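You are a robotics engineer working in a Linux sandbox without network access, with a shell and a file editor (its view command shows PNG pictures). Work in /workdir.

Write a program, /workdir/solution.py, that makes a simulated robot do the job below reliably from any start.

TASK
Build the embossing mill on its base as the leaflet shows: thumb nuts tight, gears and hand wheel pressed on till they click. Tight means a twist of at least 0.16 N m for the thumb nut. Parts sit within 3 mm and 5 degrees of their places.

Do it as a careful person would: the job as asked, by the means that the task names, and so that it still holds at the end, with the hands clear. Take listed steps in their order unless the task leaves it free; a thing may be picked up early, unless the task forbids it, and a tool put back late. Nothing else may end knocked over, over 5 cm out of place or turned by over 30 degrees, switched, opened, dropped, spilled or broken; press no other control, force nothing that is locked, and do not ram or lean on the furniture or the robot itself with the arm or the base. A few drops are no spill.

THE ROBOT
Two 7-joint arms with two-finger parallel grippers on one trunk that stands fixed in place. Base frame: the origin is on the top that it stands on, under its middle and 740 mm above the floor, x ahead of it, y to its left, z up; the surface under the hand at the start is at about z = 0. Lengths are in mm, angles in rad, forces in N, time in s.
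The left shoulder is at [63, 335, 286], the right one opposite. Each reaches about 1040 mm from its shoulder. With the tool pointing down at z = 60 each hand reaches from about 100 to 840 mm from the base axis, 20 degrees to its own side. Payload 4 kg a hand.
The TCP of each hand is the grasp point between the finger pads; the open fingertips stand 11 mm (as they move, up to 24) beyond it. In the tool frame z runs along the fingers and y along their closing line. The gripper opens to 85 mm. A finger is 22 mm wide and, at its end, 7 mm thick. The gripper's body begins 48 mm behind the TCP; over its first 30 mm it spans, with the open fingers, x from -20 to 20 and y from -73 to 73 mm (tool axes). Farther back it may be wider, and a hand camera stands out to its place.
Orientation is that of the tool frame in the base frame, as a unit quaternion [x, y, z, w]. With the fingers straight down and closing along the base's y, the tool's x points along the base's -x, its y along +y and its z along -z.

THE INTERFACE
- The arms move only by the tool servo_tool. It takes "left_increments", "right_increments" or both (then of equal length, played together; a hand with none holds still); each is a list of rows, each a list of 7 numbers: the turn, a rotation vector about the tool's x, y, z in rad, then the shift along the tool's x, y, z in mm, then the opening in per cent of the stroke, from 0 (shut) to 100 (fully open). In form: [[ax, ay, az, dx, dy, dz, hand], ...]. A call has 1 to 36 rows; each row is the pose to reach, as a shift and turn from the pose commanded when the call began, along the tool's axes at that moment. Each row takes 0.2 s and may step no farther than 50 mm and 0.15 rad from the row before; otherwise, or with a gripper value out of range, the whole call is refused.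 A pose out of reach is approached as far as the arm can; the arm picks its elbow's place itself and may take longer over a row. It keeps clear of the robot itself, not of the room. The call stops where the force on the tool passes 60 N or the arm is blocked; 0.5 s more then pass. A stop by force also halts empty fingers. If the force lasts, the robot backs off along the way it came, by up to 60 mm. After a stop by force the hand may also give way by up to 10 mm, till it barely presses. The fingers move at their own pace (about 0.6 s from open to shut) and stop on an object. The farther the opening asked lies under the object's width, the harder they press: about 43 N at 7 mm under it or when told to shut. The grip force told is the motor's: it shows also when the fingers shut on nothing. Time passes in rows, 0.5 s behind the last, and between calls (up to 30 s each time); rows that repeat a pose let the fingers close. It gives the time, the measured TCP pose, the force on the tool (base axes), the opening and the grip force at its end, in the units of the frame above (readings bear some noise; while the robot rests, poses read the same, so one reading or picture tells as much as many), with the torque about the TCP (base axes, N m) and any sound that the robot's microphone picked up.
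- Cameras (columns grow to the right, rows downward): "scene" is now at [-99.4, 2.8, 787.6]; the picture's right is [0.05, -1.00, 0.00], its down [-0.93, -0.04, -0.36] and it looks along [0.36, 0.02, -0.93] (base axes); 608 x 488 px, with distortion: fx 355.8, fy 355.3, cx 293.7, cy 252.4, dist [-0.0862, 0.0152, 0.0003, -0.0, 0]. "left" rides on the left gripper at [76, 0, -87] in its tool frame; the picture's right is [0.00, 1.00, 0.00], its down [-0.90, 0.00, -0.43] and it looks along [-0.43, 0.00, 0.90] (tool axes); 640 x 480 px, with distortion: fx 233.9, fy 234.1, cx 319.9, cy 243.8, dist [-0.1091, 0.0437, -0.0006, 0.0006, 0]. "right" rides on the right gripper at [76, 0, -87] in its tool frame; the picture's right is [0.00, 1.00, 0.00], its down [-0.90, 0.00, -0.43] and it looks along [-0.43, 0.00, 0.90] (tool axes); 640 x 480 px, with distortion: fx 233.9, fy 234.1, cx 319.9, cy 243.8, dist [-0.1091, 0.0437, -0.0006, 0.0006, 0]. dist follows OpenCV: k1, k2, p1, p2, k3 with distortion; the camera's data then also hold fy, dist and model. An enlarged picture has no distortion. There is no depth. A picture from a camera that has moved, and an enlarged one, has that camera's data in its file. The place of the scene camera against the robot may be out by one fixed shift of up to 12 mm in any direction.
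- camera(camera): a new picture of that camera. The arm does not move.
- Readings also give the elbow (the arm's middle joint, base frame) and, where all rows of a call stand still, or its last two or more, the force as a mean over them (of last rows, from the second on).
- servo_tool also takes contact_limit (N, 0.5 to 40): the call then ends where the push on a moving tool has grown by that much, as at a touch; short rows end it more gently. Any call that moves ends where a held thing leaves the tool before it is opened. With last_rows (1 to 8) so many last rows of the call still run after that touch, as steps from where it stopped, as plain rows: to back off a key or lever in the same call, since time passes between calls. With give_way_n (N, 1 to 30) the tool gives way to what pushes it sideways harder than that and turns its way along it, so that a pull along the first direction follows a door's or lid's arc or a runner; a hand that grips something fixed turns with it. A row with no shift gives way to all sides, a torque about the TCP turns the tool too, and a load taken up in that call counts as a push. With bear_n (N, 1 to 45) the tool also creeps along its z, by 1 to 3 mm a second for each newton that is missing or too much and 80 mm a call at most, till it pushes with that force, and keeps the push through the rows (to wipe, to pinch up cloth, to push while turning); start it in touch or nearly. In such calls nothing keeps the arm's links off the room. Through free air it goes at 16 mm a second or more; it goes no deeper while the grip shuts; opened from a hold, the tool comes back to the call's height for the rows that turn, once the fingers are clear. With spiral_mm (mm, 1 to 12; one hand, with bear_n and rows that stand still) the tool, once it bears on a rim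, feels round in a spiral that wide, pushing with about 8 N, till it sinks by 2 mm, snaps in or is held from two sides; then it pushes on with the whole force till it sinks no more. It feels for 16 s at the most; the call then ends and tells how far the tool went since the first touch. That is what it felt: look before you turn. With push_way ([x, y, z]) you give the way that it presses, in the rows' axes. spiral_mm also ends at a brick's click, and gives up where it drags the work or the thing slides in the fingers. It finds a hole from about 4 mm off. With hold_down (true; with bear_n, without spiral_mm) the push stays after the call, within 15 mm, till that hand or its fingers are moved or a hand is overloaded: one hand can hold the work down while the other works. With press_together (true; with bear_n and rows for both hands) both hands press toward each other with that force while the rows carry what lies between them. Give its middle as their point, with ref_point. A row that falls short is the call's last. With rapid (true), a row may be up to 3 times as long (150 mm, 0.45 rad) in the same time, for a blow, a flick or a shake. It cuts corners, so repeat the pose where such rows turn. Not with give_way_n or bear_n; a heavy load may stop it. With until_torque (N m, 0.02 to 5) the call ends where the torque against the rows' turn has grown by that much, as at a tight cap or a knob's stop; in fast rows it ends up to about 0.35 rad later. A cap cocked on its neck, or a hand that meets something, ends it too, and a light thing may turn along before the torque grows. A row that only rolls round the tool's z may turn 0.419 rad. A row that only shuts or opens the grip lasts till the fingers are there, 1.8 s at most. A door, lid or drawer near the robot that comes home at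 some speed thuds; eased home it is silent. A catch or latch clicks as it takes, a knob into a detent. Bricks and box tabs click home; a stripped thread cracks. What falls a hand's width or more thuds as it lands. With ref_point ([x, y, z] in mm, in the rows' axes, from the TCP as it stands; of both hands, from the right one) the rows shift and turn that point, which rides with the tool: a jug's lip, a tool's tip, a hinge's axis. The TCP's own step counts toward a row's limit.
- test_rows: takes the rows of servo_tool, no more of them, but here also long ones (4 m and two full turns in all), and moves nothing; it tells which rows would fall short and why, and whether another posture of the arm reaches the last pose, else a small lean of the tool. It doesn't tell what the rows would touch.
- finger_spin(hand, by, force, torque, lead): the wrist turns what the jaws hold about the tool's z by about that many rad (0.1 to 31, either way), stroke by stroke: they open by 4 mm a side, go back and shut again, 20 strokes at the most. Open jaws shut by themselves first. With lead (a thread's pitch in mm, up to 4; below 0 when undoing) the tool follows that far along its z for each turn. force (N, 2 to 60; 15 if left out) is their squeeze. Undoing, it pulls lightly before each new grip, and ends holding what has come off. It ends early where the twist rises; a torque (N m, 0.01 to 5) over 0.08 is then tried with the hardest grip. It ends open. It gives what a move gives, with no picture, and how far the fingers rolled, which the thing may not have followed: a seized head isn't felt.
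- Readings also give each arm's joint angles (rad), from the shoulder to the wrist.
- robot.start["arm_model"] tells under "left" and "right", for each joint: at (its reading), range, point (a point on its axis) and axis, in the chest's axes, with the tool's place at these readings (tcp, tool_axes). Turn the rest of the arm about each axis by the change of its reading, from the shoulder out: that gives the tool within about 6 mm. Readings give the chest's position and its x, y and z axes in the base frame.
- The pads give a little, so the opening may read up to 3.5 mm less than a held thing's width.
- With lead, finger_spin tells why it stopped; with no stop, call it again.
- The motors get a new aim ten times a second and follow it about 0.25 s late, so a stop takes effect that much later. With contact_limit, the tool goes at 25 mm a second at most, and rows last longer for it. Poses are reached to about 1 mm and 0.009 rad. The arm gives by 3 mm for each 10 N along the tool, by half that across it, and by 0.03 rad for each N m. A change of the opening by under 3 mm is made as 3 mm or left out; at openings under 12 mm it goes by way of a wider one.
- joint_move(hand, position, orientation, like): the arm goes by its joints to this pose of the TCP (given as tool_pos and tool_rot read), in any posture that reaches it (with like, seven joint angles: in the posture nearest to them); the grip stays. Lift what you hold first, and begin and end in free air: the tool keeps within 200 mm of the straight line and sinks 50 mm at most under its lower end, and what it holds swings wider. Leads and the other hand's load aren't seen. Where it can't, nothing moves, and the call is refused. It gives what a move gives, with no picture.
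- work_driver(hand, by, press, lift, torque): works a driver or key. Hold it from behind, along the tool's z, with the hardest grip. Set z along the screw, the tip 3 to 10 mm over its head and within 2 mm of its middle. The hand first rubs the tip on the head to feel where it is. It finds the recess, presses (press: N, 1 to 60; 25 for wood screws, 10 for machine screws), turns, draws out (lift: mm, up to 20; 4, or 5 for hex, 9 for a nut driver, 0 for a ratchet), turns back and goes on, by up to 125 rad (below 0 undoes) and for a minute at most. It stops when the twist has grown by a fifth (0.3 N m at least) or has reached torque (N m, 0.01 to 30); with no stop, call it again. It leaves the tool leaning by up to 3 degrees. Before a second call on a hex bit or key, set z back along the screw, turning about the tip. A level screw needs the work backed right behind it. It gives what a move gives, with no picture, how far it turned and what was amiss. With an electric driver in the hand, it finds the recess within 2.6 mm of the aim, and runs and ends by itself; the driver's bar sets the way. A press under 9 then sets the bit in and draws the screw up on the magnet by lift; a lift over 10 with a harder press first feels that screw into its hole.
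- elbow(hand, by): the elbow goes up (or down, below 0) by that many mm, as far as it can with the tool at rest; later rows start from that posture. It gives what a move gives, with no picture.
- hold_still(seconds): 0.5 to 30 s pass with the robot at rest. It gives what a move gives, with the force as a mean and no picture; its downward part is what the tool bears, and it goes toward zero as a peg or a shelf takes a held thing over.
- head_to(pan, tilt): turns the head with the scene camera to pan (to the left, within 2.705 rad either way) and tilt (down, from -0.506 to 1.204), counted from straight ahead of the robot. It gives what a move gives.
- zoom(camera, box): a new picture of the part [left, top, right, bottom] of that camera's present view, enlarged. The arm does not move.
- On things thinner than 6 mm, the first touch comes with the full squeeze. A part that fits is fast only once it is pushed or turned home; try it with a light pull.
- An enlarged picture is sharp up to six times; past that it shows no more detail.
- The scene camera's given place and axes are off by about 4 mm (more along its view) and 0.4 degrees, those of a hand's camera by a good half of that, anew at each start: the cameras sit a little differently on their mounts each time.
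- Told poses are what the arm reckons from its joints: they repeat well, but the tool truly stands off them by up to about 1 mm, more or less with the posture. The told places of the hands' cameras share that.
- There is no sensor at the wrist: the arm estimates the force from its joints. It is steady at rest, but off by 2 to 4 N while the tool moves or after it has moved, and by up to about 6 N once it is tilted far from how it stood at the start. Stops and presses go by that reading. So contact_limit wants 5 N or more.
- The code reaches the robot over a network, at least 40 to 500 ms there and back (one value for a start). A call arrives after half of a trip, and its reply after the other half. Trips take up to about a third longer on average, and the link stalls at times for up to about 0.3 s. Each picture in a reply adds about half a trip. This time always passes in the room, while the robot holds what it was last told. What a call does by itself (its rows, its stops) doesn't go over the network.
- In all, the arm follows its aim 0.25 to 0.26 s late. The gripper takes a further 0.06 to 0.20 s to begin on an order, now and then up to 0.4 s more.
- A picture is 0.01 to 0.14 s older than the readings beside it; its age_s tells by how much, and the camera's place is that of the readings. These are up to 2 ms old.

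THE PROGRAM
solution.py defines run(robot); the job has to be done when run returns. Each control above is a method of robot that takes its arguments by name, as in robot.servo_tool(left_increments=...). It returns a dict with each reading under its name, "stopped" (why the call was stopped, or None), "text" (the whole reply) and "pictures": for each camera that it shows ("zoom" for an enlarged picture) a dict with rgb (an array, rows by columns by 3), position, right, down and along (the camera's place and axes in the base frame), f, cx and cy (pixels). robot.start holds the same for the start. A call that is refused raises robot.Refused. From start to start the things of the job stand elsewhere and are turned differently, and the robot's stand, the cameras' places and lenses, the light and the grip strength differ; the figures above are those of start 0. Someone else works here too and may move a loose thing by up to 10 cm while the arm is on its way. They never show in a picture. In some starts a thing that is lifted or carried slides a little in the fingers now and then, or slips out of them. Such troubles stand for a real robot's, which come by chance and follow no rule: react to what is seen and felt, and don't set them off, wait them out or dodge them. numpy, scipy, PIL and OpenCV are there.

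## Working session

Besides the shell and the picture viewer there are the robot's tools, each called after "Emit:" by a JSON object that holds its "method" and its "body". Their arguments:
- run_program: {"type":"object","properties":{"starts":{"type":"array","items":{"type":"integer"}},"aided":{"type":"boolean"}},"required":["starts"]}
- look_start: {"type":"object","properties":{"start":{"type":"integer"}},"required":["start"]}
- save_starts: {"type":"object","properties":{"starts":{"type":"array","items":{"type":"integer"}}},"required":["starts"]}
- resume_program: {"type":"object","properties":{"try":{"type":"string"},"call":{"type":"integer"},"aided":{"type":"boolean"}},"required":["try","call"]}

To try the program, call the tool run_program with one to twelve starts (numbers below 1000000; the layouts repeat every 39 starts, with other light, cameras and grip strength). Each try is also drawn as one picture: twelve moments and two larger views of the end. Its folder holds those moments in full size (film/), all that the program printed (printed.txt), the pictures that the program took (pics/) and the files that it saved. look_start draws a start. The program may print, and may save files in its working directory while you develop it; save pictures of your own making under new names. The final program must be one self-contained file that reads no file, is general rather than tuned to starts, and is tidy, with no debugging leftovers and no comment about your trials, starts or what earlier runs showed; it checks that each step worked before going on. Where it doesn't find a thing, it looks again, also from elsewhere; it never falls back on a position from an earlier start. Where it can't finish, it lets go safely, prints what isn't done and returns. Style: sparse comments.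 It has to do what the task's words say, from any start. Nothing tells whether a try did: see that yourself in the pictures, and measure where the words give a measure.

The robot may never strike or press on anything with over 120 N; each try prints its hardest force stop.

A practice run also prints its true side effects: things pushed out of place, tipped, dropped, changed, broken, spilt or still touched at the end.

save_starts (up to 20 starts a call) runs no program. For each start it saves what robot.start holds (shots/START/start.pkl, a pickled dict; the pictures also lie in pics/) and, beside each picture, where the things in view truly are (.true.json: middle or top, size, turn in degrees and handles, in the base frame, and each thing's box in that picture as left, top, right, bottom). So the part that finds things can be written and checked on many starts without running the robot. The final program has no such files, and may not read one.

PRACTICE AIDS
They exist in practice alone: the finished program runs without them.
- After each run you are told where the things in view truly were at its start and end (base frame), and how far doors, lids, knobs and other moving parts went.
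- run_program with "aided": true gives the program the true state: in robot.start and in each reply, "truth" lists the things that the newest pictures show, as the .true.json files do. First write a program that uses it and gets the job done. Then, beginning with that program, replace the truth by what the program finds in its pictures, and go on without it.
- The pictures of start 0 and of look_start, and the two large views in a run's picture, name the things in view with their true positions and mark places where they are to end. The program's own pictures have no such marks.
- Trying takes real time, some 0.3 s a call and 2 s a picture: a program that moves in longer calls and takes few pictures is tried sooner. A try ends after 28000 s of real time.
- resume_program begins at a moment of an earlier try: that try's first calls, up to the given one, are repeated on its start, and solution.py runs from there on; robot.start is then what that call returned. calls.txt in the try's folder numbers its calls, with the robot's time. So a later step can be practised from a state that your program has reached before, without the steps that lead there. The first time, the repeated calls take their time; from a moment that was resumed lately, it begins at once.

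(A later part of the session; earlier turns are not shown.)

Emit:
{"method": "run_program", "body": {"starts": [226,227,228,229,230,231,232,233,234,252,253,259]}}

```text
start 226: the program ran to its end; ended at 2080 s after 625 calls; force stops 0; side effects: none; picture: runs/044_start226/film.png
truly, at the start (base frame, mm): side cheek middle [284.0, 88.0, 20.0], turned 54.0 degrees; side cheek middle [396.0, 188.0, 20.0], turned 116.0 degrees; white bearing middle [309.0, 280.0, 20.0], turned 0.0 degrees; white bearing middle [450.0, 349.0, 20.0], turned -108.0 degrees; black bearing middle [492.0, -13.0, 9.0], turned 58.0 degrees; black bearing middle [107.0, 125.0, 9.0], turned 76.0 degrees; pressure pad middle [155.0, 229.0, 4.0], turned 104.0 degrees; pressure pad middle [192.0, 134.0, 4.0], turned -3.0 degrees; feed table middle [490.0, 182.0, 28.0], turned -97.0 degrees; feed table middle [608.0, 251.0, 28.0], turned 137.0 degrees; plain roller middle [406.0, -177.0, 22.0], turned -174.0 degrees; patterned roller middle [478.0, -167.0, 22.0], turned -176.0 degrees; top bridge middle [510.0, -506.0, 16.0], turned -29.0 degrees; thumb nut middle [139.0, -41.0, 9.0], turned 140.0 degrees; thumb nut middle [627.0, -347.0, 9.0], turned -177.0 degrees; thumb nut middle [277.0, -200.0, 9.0], turned 107.0 degrees
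truly, at the end (base frame, mm): side cheek middle [298.0, -19.0, 34.0], turned 90.0 degrees; side cheek middle [298.0, -160.0, 34.0], turned 90.0 degrees; white bearing middle [298.0, -160.0, 74.0], turned -90.0 degrees; white bearing middle [298.0, -19.0, 74.0], turned -90.0 degrees; black bearing middle [298.0, -19.0, 103.0], turned 90.0 degrees; black bearing middle [298.0, -160.0, 103.0], turned -90.0 degrees; pressure pad middle [298.0, -159.0, 115.0], turned 90.0 degrees; pressure pad middle [298.0, -19.0, 115.0], turned -90.0 degrees; feed table middle [348.0, -90.0, 42.0], turned -90.0 degrees; feed table middle [248.0, -90.0, 42.0], turned 90.0 degrees; plain roller middle [298.0, -103.0, 54.0], turned 0.0 degrees; patterned roller middle [298.0, -94.0, 93.0], turned -179.0 degrees; top bridge middle [298.0, -90.0, 135.0], turned -90.0 degrees; thumb nut middle [328.0, -20.0, 137.0], turned 139.0 degrees; thumb nut middle [328.0, -160.0, 137.0], turned -167.0 degrees; thumb nut middle [268.0, -160.0, 137.0], turned 105.0 degrees
DONE 1798968956.0815818 1798972433.0478811

start 227: the program ran to its end; ended at 1828 s after 599 calls; force stops 0; side effects: none; picture: runs/044_start227/film.png
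truly, at the start (base frame, mm): side cheek middle [253.0, -136.0, 20.0], turned -93.0 degrees; side cheek middle [162.0, 418.0, 20.0], turned -56.0 degrees; white bearing middle [409.0, 318.0, 20.0], turned -135.0 degrees; white bearing middle [157.0, 103.0, 20.0], turned 55.0 degrees; black bearing middle [168.0, 341.0, 9.0], turned 112.0 degrees; black bearing middle [173.0, 260.0, 9.0], turned 87.0 degrees; pressure pad middle [56.0, 101.0, 4.0], turned -111.0 degrees; pressure pad middle [301.0, 315.0, 4.0], turned -86.0 degrees; feed table middle [428.0, 226.0, 28.0], turned -10.0 degrees; feed table middle [581.0, 352.0, 28.0], turned -2.0 degrees; plain roller middle [422.0, 35.0, 22.0], turned -159.0 degrees; patterned roller middle [488.0, 64.0, 22.0], turned -161.0 degrees; top bridge middle [614.0, -309.0, 16.0], turned 36.0 degrees; thumb nut middle [305.0, -243.0, 9.0], turned 94.0 degrees; thumb nut middle [479.0, -138.0, 9.0], turned 101.0 degrees; thumb nut middle [346.0, -164.0, 9.0], turned -73.0 degrees
truly, at the end (base frame, mm): side cheek middle [298.0, 81.0, 34.0], turned -90.0 degrees; side cheek middle [298.0, -60.0, 34.0], turned -90.0 degrees; white bearing middle [298.0, -60.0, 74.0], turned -90.0 degrees; white bearing middle [299.0, 81.0, 74.0], turned 90.0 degrees; black bearing middle [299.0, 81.0, 103.0], turned 90.0 degrees; black bearing middle [298.0, -60.0, 103.0], turned 90.0 degrees; pressure pad middle [298.0, -59.0, 115.0], turned -90.0 degrees; pressure pad middle [298.0, 81.0, 115.0], turned -90.0 degrees; feed table middle [348.0, 10.0, 42.0], turned -90.0 degrees; feed table middle [248.0, 10.0, 42.0], turned -90.0 degrees; plain roller middle [298.0, -3.0, 54.0], turned 180.0 degrees; patterned roller middle [298.0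, 6.0, 93.0], turned -180.0 degrees; top bridge middle [298.0, 10.0, 135.0], turned 90.0 degrees; thumb nut middle [268.0, 80.0, 137.0], turned 94.0 degrees; thumb nut middle [268.0, -60.0, 137.0], turned 101.0 degrees; thumb nut middle [328.0, 80.0, 137.0], turned -73.0 degrees
DONE 1798968940.252538 1798972027.3891644

start 228: the program ran to its end; ended at 2191 s after 726 calls; force stops 0; side effects: none; picture: runs/044_start228/film.png
truly, at the start (base frame, mm): side cheek middle [95.0, 45.0, 20.0], turned 49.0 degrees; side cheek middle [62.0, 440.0, 20.0], turned -68.0 degrees; white bearing middle [277.0, 479.0, 20.0], turned 71.0 degrees; white bearing middle [249.0, 311.0, 20.0], turned -19.0 degrees; black bearing middle [18.0, 240.0, 9.0], turned -116.0 degrees; black bearing middle [263.0, 400.0, 9.0], turned 82.0 degrees; pressure pad middle [268.0, 548.0, 4.0], turned -87.0 degrees; pressure pad middle [594.0, 466.0, 4.0], turned 92.0 degrees; feed table middle [409.0, 392.0, 28.0], turned 83.0 degrees; feed table middle [509.0, 576.0, 28.0], turned 59.0 degrees; plain roller middle [376.0, 186.0, 22.0], turned 176.0 degrees; patterned roller middle [449.0, 184.0, 22.0], turned 174.0 degrees; top bridge middle [384.0, -141.0, 16.0], turned 80.0 degrees; thumb nut middle [203.0, 7.0, 9.0], turned -12.0 degrees; thumb nut middle [122.0, -170.0, 9.0], turned -38.0 degrees; thumb nut middle [373.0, 5.0, 9.0], turned 103.0 degrees
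truly, at the end (base frame, mm): side cheek middle [248.0, 90.0, 34.0], turned 90.0 degrees; white bearing middle [248.0, 90.0, 74.0], turned -90.0 degrees; white bearing middle [247.0, 231.0, 74.0], turned -90.0 degrees; black bearing middle [248.0, 91.0, 103.0], turned -90.0 degrees; black bearing middle [247.0, 231.0, 103.0], turned 90.0 degrees; pressure pad middle [248.0, 91.0, 115.0], turned -90.0 degrees; pressure pad middle [249.0, 230.0, 115.0], turned 90.0 degrees; feed table middle [298.0, 161.0, 42.0], turned 90.0 degrees; feed table middle [198.0, 160.0, 42.0], turned -90.0 degrees; plain roller middle [248.0, 147.0, 54.0], turned -1.0 degrees; patterned roller middle [248.0, 156.0, 93.0], turned -179.0 degrees; top bridge middle [248.0, 160.0, 135.0], turned 90.0 degrees; thumb nut middle [278.0, 230.0, 137.0], turned -13.0 degrees; thumb nut middle [278.0, 90.0, 137.0], turned -40.0 degrees; thumb nut middle [218.0, 230.0, 137.0], turned 103.0 degrees; thumb nut middle [218.0, 90.0, 137.0], turned 74.0 degrees
DONE 1798968941.1949675 1798972472.1536226

start 229: the program ran to its end; ended at 1145 s after 620 calls; force stops 0; side effects: none; picture: runs/044_start229/film.png
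truly, at the start (base frame, mm): side cheek middle [276.0, 80.0, 20.0], turned 143.0 degrees; side cheek middle [201.0, 160.0, 20.0], turned -92.0 degrees; white bearing middle [165.0, 205.0, 20.0], turned -95.0 degrees; white bearing middle [359.0, 243.0, 20.0], turned 29.0 degrees; black bearing middle [159.0, 377.0, 9.0], turned -87.0 degrees; black bearing middle [145.0, -85.0, 9.0], turned -146.0 degrees; pressure pad middle [559.0, 237.0, 4.0], turned 104.0 degrees; pressure pad middle [344.0, 379.0, 4.0], turned -110.0 degrees; feed table middle [400.0, 94.0, 28.0], turned -19.0 degrees; feed table middle [561.0, 348.0, 28.0], turned -151.0 degrees; plain roller middle [411.0, -75.0, 22.0], turned -178.0 degrees; patterned roller middle [484.0, -69.0, 22.0], turned -179.0 degrees; top bridge middle [529.0, -405.0, 16.0], turned 7.0 degrees; thumb nut middle [315.0, -234.0, 9.0], turned -118.0 degrees; thumb nut middle [310.0, -406.0, 9.0], turned -143.0 degrees; thumb nut middle [386.0, -489.0, 9.0], turned 15.0 degrees
truly, at the end (base frame, mm): side cheek middle [298.0, -20.0, 34.0], turned 91.0 degrees; side cheek middle [637.0, 68.0, 13.0], turned -71.0 degrees; white bearing middle [165.0, 205.0, 20.0], turned -95.0 degrees; white bearing middle [359.0, 243.0, 20.0], turned 29.0 degrees; black bearing middle [159.0, 377.0, 9.0], turned -87.0 degrees; black bearing middle [145.0, -85.0, 9.0], turned -146.0 degrees; pressure pad middle [559.0, 237.0, 4.0], turned 104.0 degrees; pressure pad middle [344.0, 379.0, 4.0], turned -110.0 degrees; feed table middle [348.0, -90.0, 42.0], turned -90.0 degrees; feed table middle [248.0, -90.0, 42.0], turned 90.0 degrees; plain roller middle [411.0, -75.0, 22.0], turned -178.0 degrees; patterned roller middle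 [484.0, -69.0, 22.0], turned -179.0 degrees; top bridge middle [529.0, -405.0, 16.0], turned 7.0 degrees; thumb nut middle [315.0, -234.0, 9.0], turned -118.0 degrees; thumb nut middle [310.0, -406.0, 9.0], turned -143.0 degrees; thumb nut middle [386.0, -489.0, 9.0], turned 15.0 degrees
EXC ): raise RuntimeError('CAP')
                                                                             ^^^^^^^^^^^^^^^^^^^^^^^^^
RuntimeError: CAP
 1798968922.4570556 1798970646.0461316

start 230: the program ran to its end; ended at 1790 s after 603 calls; force stops 0; side effects: none; picture: runs/044_start230/film.png
truly, at the start (base frame, mm): side cheek middle [298.0, 192.0, 20.0], turned -63.0 degrees; side cheek middle [477.0, 389.0, 20.0], turned 179.0 degrees; white bearing middle [94.0, 58.0, 20.0], turned 89.0 degrees; white bearing middle [103.0, 223.0, 20.0], turned 29.0 degrees; black bearing middle [165.0, -43.0, 9.0], turned 129.0 degrees; black bearing middle [343.0, 49.0, 9.0], turned -172.0 degrees; pressure pad middle [385.0, 239.0, 4.0], turned 23.0 degrees; pressure pad middle [538.0, 255.0, 4.0], turned 6.0 degrees; feed table middle [423.0, 89.0, 28.0], turned -89.0 degrees; feed table middle [354.0, 370.0, 28.0], turned -32.0 degrees; plain roller middle [421.0, -167.0, 22.0], turned -168.0 degrees; patterned roller middle [491.0, -149.0, 22.0], turned -169.0 degrees; top bridge middle [541.0, -430.0, 16.0], turned -68.0 degrees; thumb nut middle [250.0, -288.0, 9.0], turned 23.0 degrees; thumb nut middle [135.0, -486.0, 9.0], turned 18.0 degrees; thumb nut middle [304.0, -214.0, 9.0], turned -24.0 degrees
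truly, at the end (base frame, mm): side cheek middle [298.0, -160.0, 34.0], turned -90.0 degrees; side cheek middle [298.0, -19.0, 34.0], turned 90.0 degrees; white bearing middle [298.0, -19.0, 74.0], turned 90.0 degrees; white bearing middle [299.0, -160.0, 74.0], turned 90.0 degrees; black bearing middle [299.0, -160.0, 103.0], turned 90.0 degrees; black bearing middle [298.0, -19.0, 103.0], turned -90.0 degrees; pressure pad middle [299.0, -19.0, 115.0], turned 90.0 degrees; pressure pad middle [298.0, -160.0, 115.0], turned 90.0 degrees; feed table middle [348.0, -90.0, 42.0], turned -90.0 degrees; feed table middle [248.0, -90.0, 42.0], turned -90.0 degrees; plain roller middle [298.0, -103.0, 54.0], turned -2.0 degrees; patterned roller middle [298.0, -94.0, 93.0], turned -179.0 degrees; top bridge middle [298.0, -89.0, 135.0], turned -90.0 degrees; thumb nut middle [268.0, -20.0, 137.0], turned 28.0 degrees; thumb nut middle [268.0, -160.0, 137.0], turned 19.0 degrees; thumb nut middle [328.0, -20.0, 137.0], turned -40.0 degrees
DONE 1798968955.8312235 1798971841.3645644

start 231: the program ran to its end; ended at 1682 s after 511 calls; force stops 0; side effects: none; picture: runs/044_start231/film.png
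truly, at the start (base frame, mm): side cheek middle [171.0, 328.0, 20.0], turned 17.0 degrees; side cheek middle [479.0, 475.0, 20.0], turned 131.0 degrees; white bearing middle [143.0, -33.0, 20.0], turned -162.0 degrees; white bearing middle [275.0, 320.0, 20.0], turned -52.0 degrees; black bearing middle [385.0, 154.0, 9.0], turned -2.0 degrees; black bearing middle [289.0, 211.0, 9.0], turned 111.0 degrees; pressure pad middle [123.0, 78.0, 4.0], turned 119.0 degrees; pressure pad middle [374.0, 295.0, 4.0], turned -133.0 degrees; feed table middle [484.0, 207.0, 28.0], turned -100.0 degrees; feed table middle [514.0, 346.0, 28.0], turned -129.0 degrees; plain roller middle [437.0, -5.0, 22.0], turned -175.0 degrees; patterned roller middle [509.0, 4.0, 22.0], turned -177.0 degrees; top bridge middle [505.0, -302.0, 16.0], turned -87.0 degrees; thumb nut middle [323.0, -182.0, 9.0], turned -17.0 degrees; thumb nut middle [393.0, -216.0, 9.0], turned -112.0 degrees; thumb nut middle [346.0, -363.0, 9.0], turned -28.0 degrees
truly, at the end (base frame, mm): side cheek middle [298.0, -60.0, 34.0], turned 90.0 degrees; side cheek middle [298.0, 81.0, 34.0], turned 90.0 degrees; white bearing middle [298.0, 81.0, 74.0], turned -90.0 degrees; white bearing middle [299.0, -60.0, 74.0], turned -90.0 degrees; black bearing middle [299.0, -59.0, 103.0], turned -90.0 degrees; black bearing middle [298.0, 81.0, 103.0], turned 90.0 degrees; pressure pad middle [297.0, 80.0, 115.0], turned 90.0 degrees; pressure pad middle [299.0, -60.0, 115.0], turned -90.0 degrees; feed table middle [348.0, 10.0, 42.0], turned -90.0 degrees; feed table middle [248.0, 10.0, 42.0], turned -90.0 degrees; plain roller middle [298.0, -3.0, 54.0], turned -127.0 degrees; patterned roller middle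 [298.0, 6.0, 93.0], turned -179.0 degrees; top bridge middle [298.0, 10.0, 135.0], turned -90.0 degrees; thumb nut middle [268.0, 80.0, 137.0], turned -16.0 degrees; thumb nut middle [328.0, 80.0, 137.0], turned -112.0 degrees; thumb nut middle [328.0, -60.0, 137.0], turned -26.0 degrees
DONE 1798968940.2890334 1798971564.5665822

start 232: the program ran to its end; ended at 1913 s after 659 calls; force stops 0; side effects: none; picture: runs/044_start232/film.png
truly, at the start (base frame, mm): side cheek middle [179.0, 291.0, 20.0], turned 141.0 degrees; side cheek middle [410.0, 569.0, 20.0], turned -162.0 degrees; white bearing middle [329.0, 401.0, 20.0], turned -156.0 degrees; white bearing middle [320.0, 306.0, 20.0], turned 130.0 degrees; black bearing middle [394.0, 50.0, 9.0], turned -2.0 degrees; black bearing middle [102.0, 466.0, 9.0], turned -46.0 degrees; pressure pad middle [347.0, 485.0, 4.0], turned -111.0 degrees; pressure pad middle [572.0, 460.0, 4.0], turned 137.0 degrees; feed table middle [473.0, 357.0, 28.0], turned -109.0 degrees; feed table middle [569.0, 583.0, 28.0], turned 162.0 degrees; plain roller middle [437.0, 146.0, 22.0], turned -175.0 degrees; patterned roller middle [509.0, 155.0, 22.0], turned -177.0 degrees; top bridge middle [545.0, -183.0, 16.0], turned 105.0 degrees; thumb nut middle [376.0, -126.0, 9.0], turned -35.0 degrees; thumb nut middle [311.0, -74.0, 9.0], turned -52.0 degrees; thumb nut middle [346.0, 26.0, 9.0], turned -171.0 degrees
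truly, at the end (base frame, mm): side cheek middle [298.0, 231.0, 34.0], turned 90.0 degrees; side cheek middle [298.0, 90.0, 34.0], turned -90.0 degrees; white bearing middle [298.0, 90.0, 74.0], turned -89.0 degrees; white bearing middle [298.0, 231.0, 74.0], turned 90.0 degrees; black bearing middle [298.0, 91.0, 103.0], turned 90.0 degrees; black bearing middle [298.0, 231.0, 103.0], turned -90.0 degrees; pressure pad middle [298.0, 231.0, 115.0], turned -90.0 degrees; pressure pad middle [299.0, 90.0, 115.0], turned 90.0 degrees; feed table middle [348.0, 160.0, 42.0], turned -90.0 degrees; feed table middle [248.0, 160.0, 42.0], turned 90.0 degrees; plain roller middle [298.0, 147.0, 54.0], turned 180.0 degrees; patterned roller middle [298.0, 156.0, 93.0], turned -179.0 degrees; top bridge middle [299.0, 160.0, 135.0], turned 90.0 degrees; thumb nut middle [268.0, 230.0, 137.0], turned -34.0 degrees; thumb nut middle [268.0, 90.0, 137.0], turned -52.0 degrees; thumb nut middle [328.0, 230.0, 137.0], turned -169.0 degrees
DONE 1798968921.883434 1798972356.0608397

start 233: the program ran to its end; ended at 1941 s after 680 calls; force stops 0; side effects: none; picture: runs/044_start233/film.png
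truly, at the start (base frame, mm): side cheek middle [162.0, 421.0, 20.0], turned 179.0 degrees; side cheek middle [174.0, 253.0, 20.0], turned 173.0 degrees; white bearing middle [339.0, 618.0, 20.0], turned -30.0 degrees; white bearing middle [132.0, 632.0, 20.0], turned 28.0 degrees; black bearing middle [368.0, 305.0, 9.0], turned 4.0 degrees; black bearing middle [305.0, 328.0, 9.0], turned -146.0 degrees; pressure pad middle [562.0, 616.0, 4.0], turned 127.0 degrees; pressure pad middle [481.0, 347.0, 4.0], turned 4.0 degrees; feed table middle [256.0, 467.0, 28.0], turned -1.0 degrees; feed table middle [513.0, 458.0, 28.0], turned -162.0 degrees; plain roller middle [435.0, 191.0, 22.0], turned -175.0 degrees; patterned roller middle [507.0, 201.0, 22.0], turned -176.0 degrees; top bridge middle [502.0, -290.0, 16.0], turned 34.0 degrees; thumb nut middle [291.0, -87.0, 9.0], turned -17.0 degrees; thumb nut middle [503.0, 17.0, 9.0], turned 85.0 degrees; thumb nut middle [119.0, -85.0, 9.0], turned -134.0 degrees
truly, at the end (base frame, mm): side cheek middle [298.0, 231.0, 34.0], turned 90.0 degrees; side cheek middle [298.0, 90.0, 34.0], turned 90.0 degrees; white bearing middle [298.0, 231.0, 74.0], turned -90.0 degrees; white bearing middle [299.0, 91.0, 74.0], turned 90.0 degrees; black bearing middle [299.0, 91.0, 103.0], turned 90.0 degrees; black bearing middle [298.0, 231.0, 103.0], turned -90.0 degrees; pressure pad middle [298.0, 230.0, 115.0], turned 91.0 degrees; pressure pad middle [299.0, 90.0, 115.0], turned 90.0 degrees; feed table middle [248.0, 160.0, 42.0], turned -90.0 degrees; feed table middle [348.0, 160.0, 42.0], turned -90.0 degrees; plain roller middle [298.0, 147.0, 54.0], turned -1.0 degrees; patterned roller middle [298.0,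 156.0, 93.0], turned -179.0 degrees; top bridge middle [298.0, 161.0, 135.0], turned 90.0 degrees; thumb nut middle [328.0, 90.0, 137.0], turned -17.0 degrees; thumb nut middle [268.0, 230.0, 137.0], turned 92.0 degrees; thumb nut middle [268.0, 90.0, 137.0], turned -134.0 degrees
DONE 1798968955.0424476 1798972269.142425

start 234: the program ran to its end; ended at 1922 s after 649 calls; force stops 0; side effects: none; picture: runs/044_start234/film.png
truly, at the start (base frame, mm): side cheek middle [375.0, -274.0, 20.0], turned -43.0 degrees; side cheek middle [155.0, 246.0, 20.0], turned 115.0 degrees; white bearing middle [68.0, -146.0, 20.0], turned 89.0 degrees; white bearing middle [-133.0, 101.0, 20.0], turned 152.0 degrees; black bearing middle [47.0, 138.0, 9.0], turned -31.0 degrees; black bearing middle [-68.0, -124.0, 9.0], turned -124.0 degrees; pressure pad middle [133.0, -14.0, 4.0], turned 80.0 degrees; pressure pad middle [-77.0, 157.0, 4.0], turned 51.0 degrees; feed table middle [244.0, 367.0, 28.0], turned 92.0 degrees; feed table middle [241.0, 96.0, 28.0], turned 118.0 degrees; plain roller middle [387.0, -80.0, 22.0], turned -121.0 degrees; patterned roller middle [422.0, -17.0, 22.0], turned -122.0 degrees; top bridge middle [553.0, -221.0, 16.0], turned 42.0 degrees; thumb nut middle [285.0, -370.0, 9.0], turned 45.0 degrees; thumb nut middle [167.0, -171.0, 9.0], turned 89.0 degrees; thumb nut middle [233.0, -258.0, 9.0], turned -68.0 degrees
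truly, at the end (base frame, mm): side cheek middle [224.0, -86.0, 34.0], turned -45.0 degrees; side cheek middle [324.0, -185.0, 34.0], turned 135.0 degrees; white bearing middle [224.0, -86.0, 74.0], turned 135.0 degrees; white bearing middle [324.0, -185.0, 74.0], turned 135.0 degrees; black bearing middle [224.0, -86.0, 103.0], turned -45.0 degrees; black bearing middle [324.0, -185.0, 103.0], turned -45.0 degrees; pressure pad middle [323.0, -185.0, 115.0], turned -45.0 degrees; pressure pad middle [224.0, -86.0, 115.0], turned -45.0 degrees; feed table middle [239.0, -172.0, 42.0], turned 135.0 degrees; feed table middle [310.0, -101.0, 42.0], turned 135.0 degrees; plain roller middle [283.0, -145.0, 54.0], turned -135.0 degrees; patterned roller middle [277.0, -138.0, 93.0], turned -134.0 degrees; top bridge middle [274.0, -137.0, 135.0], turned -45.0 degrees; thumb nut middle [345.0, -164.0, 137.0], turned 44.0 degrees; thumb nut middle [303.0, -206.0, 137.0], turned 91.0 degrees; thumb nut middle [246.0, -65.0, 137.0], turned -69.0 degrees
DONE 1798968922.2697172 1798971975.4358337

start 252: the program ran to its end; ended at 1973 s after 626 calls; force stops 0; side effects: none; picture: runs/044_start252/film.png
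truly, at the start (base frame, mm): side cheek middle [199.0, -180.0, 20.0], turned 168.0 degrees; side cheek middle [110.0, -9.0, 20.0], turned -76.0 degrees; white bearing middle [362.0, -61.0, 20.0], turned 98.0 degrees; white bearing middle [598.0, 129.0, 20.0], turned -135.0 degrees; black bearing middle [288.0, 12.0, 9.0], turned -70.0 degrees; black bearing middle [391.0, 54.0, 9.0], turned -89.0 degrees; pressure pad middle [388.0, 161.0, 4.0], turned -147.0 degrees; pressure pad middle [118.0, 111.0, 4.0], turned 96.0 degrees; feed table middle [490.0, -16.0, 28.0], turned -98.0 degrees; feed table middle [428.0, 259.0, 28.0], turned 165.0 degrees; plain roller middle [420.0, -221.0, 22.0], turned -168.0 degrees; patterned roller middle [491.0, -204.0, 22.0], turned -170.0 degrees; top bridge middle [571.0, -553.0, 16.0], turned 153.0 degrees; thumb nut middle [330.0, -350.0, 9.0], turned -75.0 degrees; thumb nut middle [215.0, -409.0, 9.0], turned 132.0 degrees; thumb nut middle [255.0, -521.0, 9.0], turned -150.0 degrees
truly, at the end (base frame, mm): side cheek middle [298.0, -119.0, 34.0], turned 90.0 degrees; side cheek middle [298.0, -260.0, 34.0], turned -89.0 degrees; white bearing middle [298.0, -119.0, 74.0], turned 90.0 degrees; white bearing middle [298.0, -260.0, 74.0], turned -90.0 degrees; black bearing middle [298.0, -119.0, 103.0], turned -90.0 degrees; black bearing middle [298.0, -259.0, 103.0], turned -90.0 degrees; pressure pad middle [299.0, -119.0, 115.0], turned -90.0 degrees; pressure pad middle [299.0, -260.0, 115.0], turned 89.0 degrees; feed table middle [348.0, -190.0, 42.0], turned -90.0 degrees; feed table middle [248.0, -191.0, 42.0], turned 90.0 degrees; plain roller middle [298.0, -203.0, 54.0], turned -180.0 degrees; patterned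 roller middle [298.0, -194.0, 93.0], turned -179.0 degrees; top bridge middle [298.0, -190.0, 135.0], turned 90.0 degrees; thumb nut middle [328.0, -120.0, 137.0], turned -75.0 degrees; thumb nut middle [268.0, -260.0, 137.0], turned 132.0 degrees; thumb nut middle [268.0, -120.0, 137.0], turned -150.0 degrees
DONE 1798968954.3510463 1798971978.05205

start 253: the program ran to its end; ended at 1859 s after 651 calls; force stops 0; side effects: none; picture: runs/044_start253/film.png
truly, at the start (base frame, mm): side cheek middle [227.0, 181.0, 20.0], turned -179.0 degrees; side cheek middle [163.0, 423.0, 20.0], turned 38.0 degrees; white bearing middle [37.0, 187.0, 20.0], turned 153.0 degrees; white bearing middle [264.0, 326.0, 20.0], turned 83.0 degrees; black bearing middle [339.0, 122.0, 9.0], turned -33.0 degrees; black bearing middle [113.0, -60.0, 9.0], turned 21.0 degrees; pressure pad middle [374.0, 284.0, 4.0], turned 68.0 degrees; pressure pad middle [494.0, 243.0, 4.0], turned -59.0 degrees; feed table middle [423.0, 117.0, 28.0], turned -82.0 degrees; feed table middle [551.0, 409.0, 28.0], turned 14.0 degrees; plain roller middle [369.0, -69.0, 22.0], turned -180.0 degrees; patterned roller middle [442.0, -66.0, 22.0], turned 179.0 degrees; top bridge middle [542.0, -370.0, 16.0], turned 169.0 degrees; thumb nut middle [239.0, -150.0, 9.0], turned 127.0 degrees; thumb nut middle [85.0, -222.0, 9.0], turned 119.0 degrees; thumb nut middle [199.0, -543.0, 9.0], turned 83.0 degrees
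truly, at the end (base frame, mm): side cheek middle [248.0, 31.0, 34.0], turned -90.0 degrees; side cheek middle [247.0, -110.0, 34.0], turned 90.0 degrees; white bearing middle [247.0, -110.0, 74.0], turned 90.0 degrees; white bearing middle [248.0, 31.0, 74.0], turned 90.0 degrees; black bearing middle [247.0, -109.0, 103.0], turned -90.0 degrees; black bearing middle [248.0, 31.0, 103.0], turned 90.0 degrees; pressure pad middle [249.0, 30.0, 115.0], turned 90.0 degrees; pressure pad middle [248.0, -110.0, 115.0], turned -90.0 degrees; feed table middle [298.0, -39.0, 42.0], turned -89.0 degrees; feed table middle [198.0, -40.0, 42.0], turned -90.0 degrees; plain roller middle [248.0, -53.0, 54.0], turned 180.0 degrees; patterned roller middle [248.0, -44.0, 93.0], turned -179.0 degrees; top bridge middle [248.0, -41.0, 135.0], turned 90.0 degrees; thumb nut middle [278.0, -110.0, 137.0], turned -49.0 degrees; thumb nut middle [218.0, -110.0, 137.0], turned 122.0 degrees; thumb nut middle [218.0, 30.0, 137.0], turned 82.0 degrees
DONE 1798968941.1177685 1798971980.5267134

start 259: the program ran to its end; ended at 2017 s after 671 calls; force stops 0; side effects: none; picture: runs/044_start259/film.png
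truly, at the start (base frame, mm): side cheek middle [104.0, -36.0, 20.0], turned -129.0 degrees; side cheek middle [60.0, 195.0, 20.0], turned 100.0 degrees; white bearing middle [170.0, 494.0, 20.0], turned 119.0 degrees; white bearing middle [116.0, 104.0, 20.0], turned 110.0 degrees; black bearing middle [230.0, 399.0, 9.0], turned 118.0 degrees; black bearing middle [159.0, 262.0, 9.0], turned 170.0 degrees; pressure pad middle [408.0, 245.0, 4.0], turned -92.0 degrees; pressure pad middle [437.0, 337.0, 4.0], turned 100.0 degrees; feed table middle [281.0, 205.0, 28.0], turned 36.0 degrees; feed table middle [476.0, 449.0, 28.0], turned -66.0 degrees; plain roller middle [374.0, 10.0, 22.0], turned -167.0 degrees; patterned roller middle [444.0, 29.0, 22.0], turned -168.0 degrees; top bridge middle [448.0, -292.0, 16.0], turned 58.0 degrees; thumb nut middle [323.0, -208.0, 9.0], turned 65.0 degrees; thumb nut middle [225.0, -54.0, 9.0], turned 77.0 degrees; thumb nut middle [39.0, -144.0, 9.0], turned 169.0 degrees
truly, at the end (base frame, mm): side cheek middle [248.0, -10.0, 34.0], turned -90.0 degrees; side cheek middle [248.0, 131.0, 34.0], turned -90.0 degrees; white bearing middle [248.0, -9.0, 74.0], turned 90.0 degrees; white bearing middle [248.0, 131.0, 74.0], turned 90.0 degrees; black bearing middle [248.0, 131.0, 103.0], turned 90.0 degrees; black bearing middle [248.0, -9.0, 103.0], turned 90.0 degrees; pressure pad middle [248.0, 131.0, 115.0], turned -90.0 degrees; pressure pad middle [247.0, -10.0, 115.0], turned 90.0 degrees; feed table middle [298.0, 60.0, 42.0], turned 90.0 degrees; feed table middle [198.0, 60.0, 42.0], turned -90.0 degrees; plain roller middle [248.0, 47.0, 54.0], turned -180.0 degrees; patterned roller middle [248.0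, 56.0, 93.0], turned -179.0 degrees; top bridge middle [248.0, 60.0, 135.0], turned 90.0 degrees; thumb nut middle [278.0, 130.0, 137.0], turned 66.0 degrees; thumb nut middle [218.0, -10.0, 137.0], turned 76.0 degrees; thumb nut middle [218.0, 130.0, 137.0], turned 169.0 degrees
DONE 1798968922.4753387 1798972421.5175252
```

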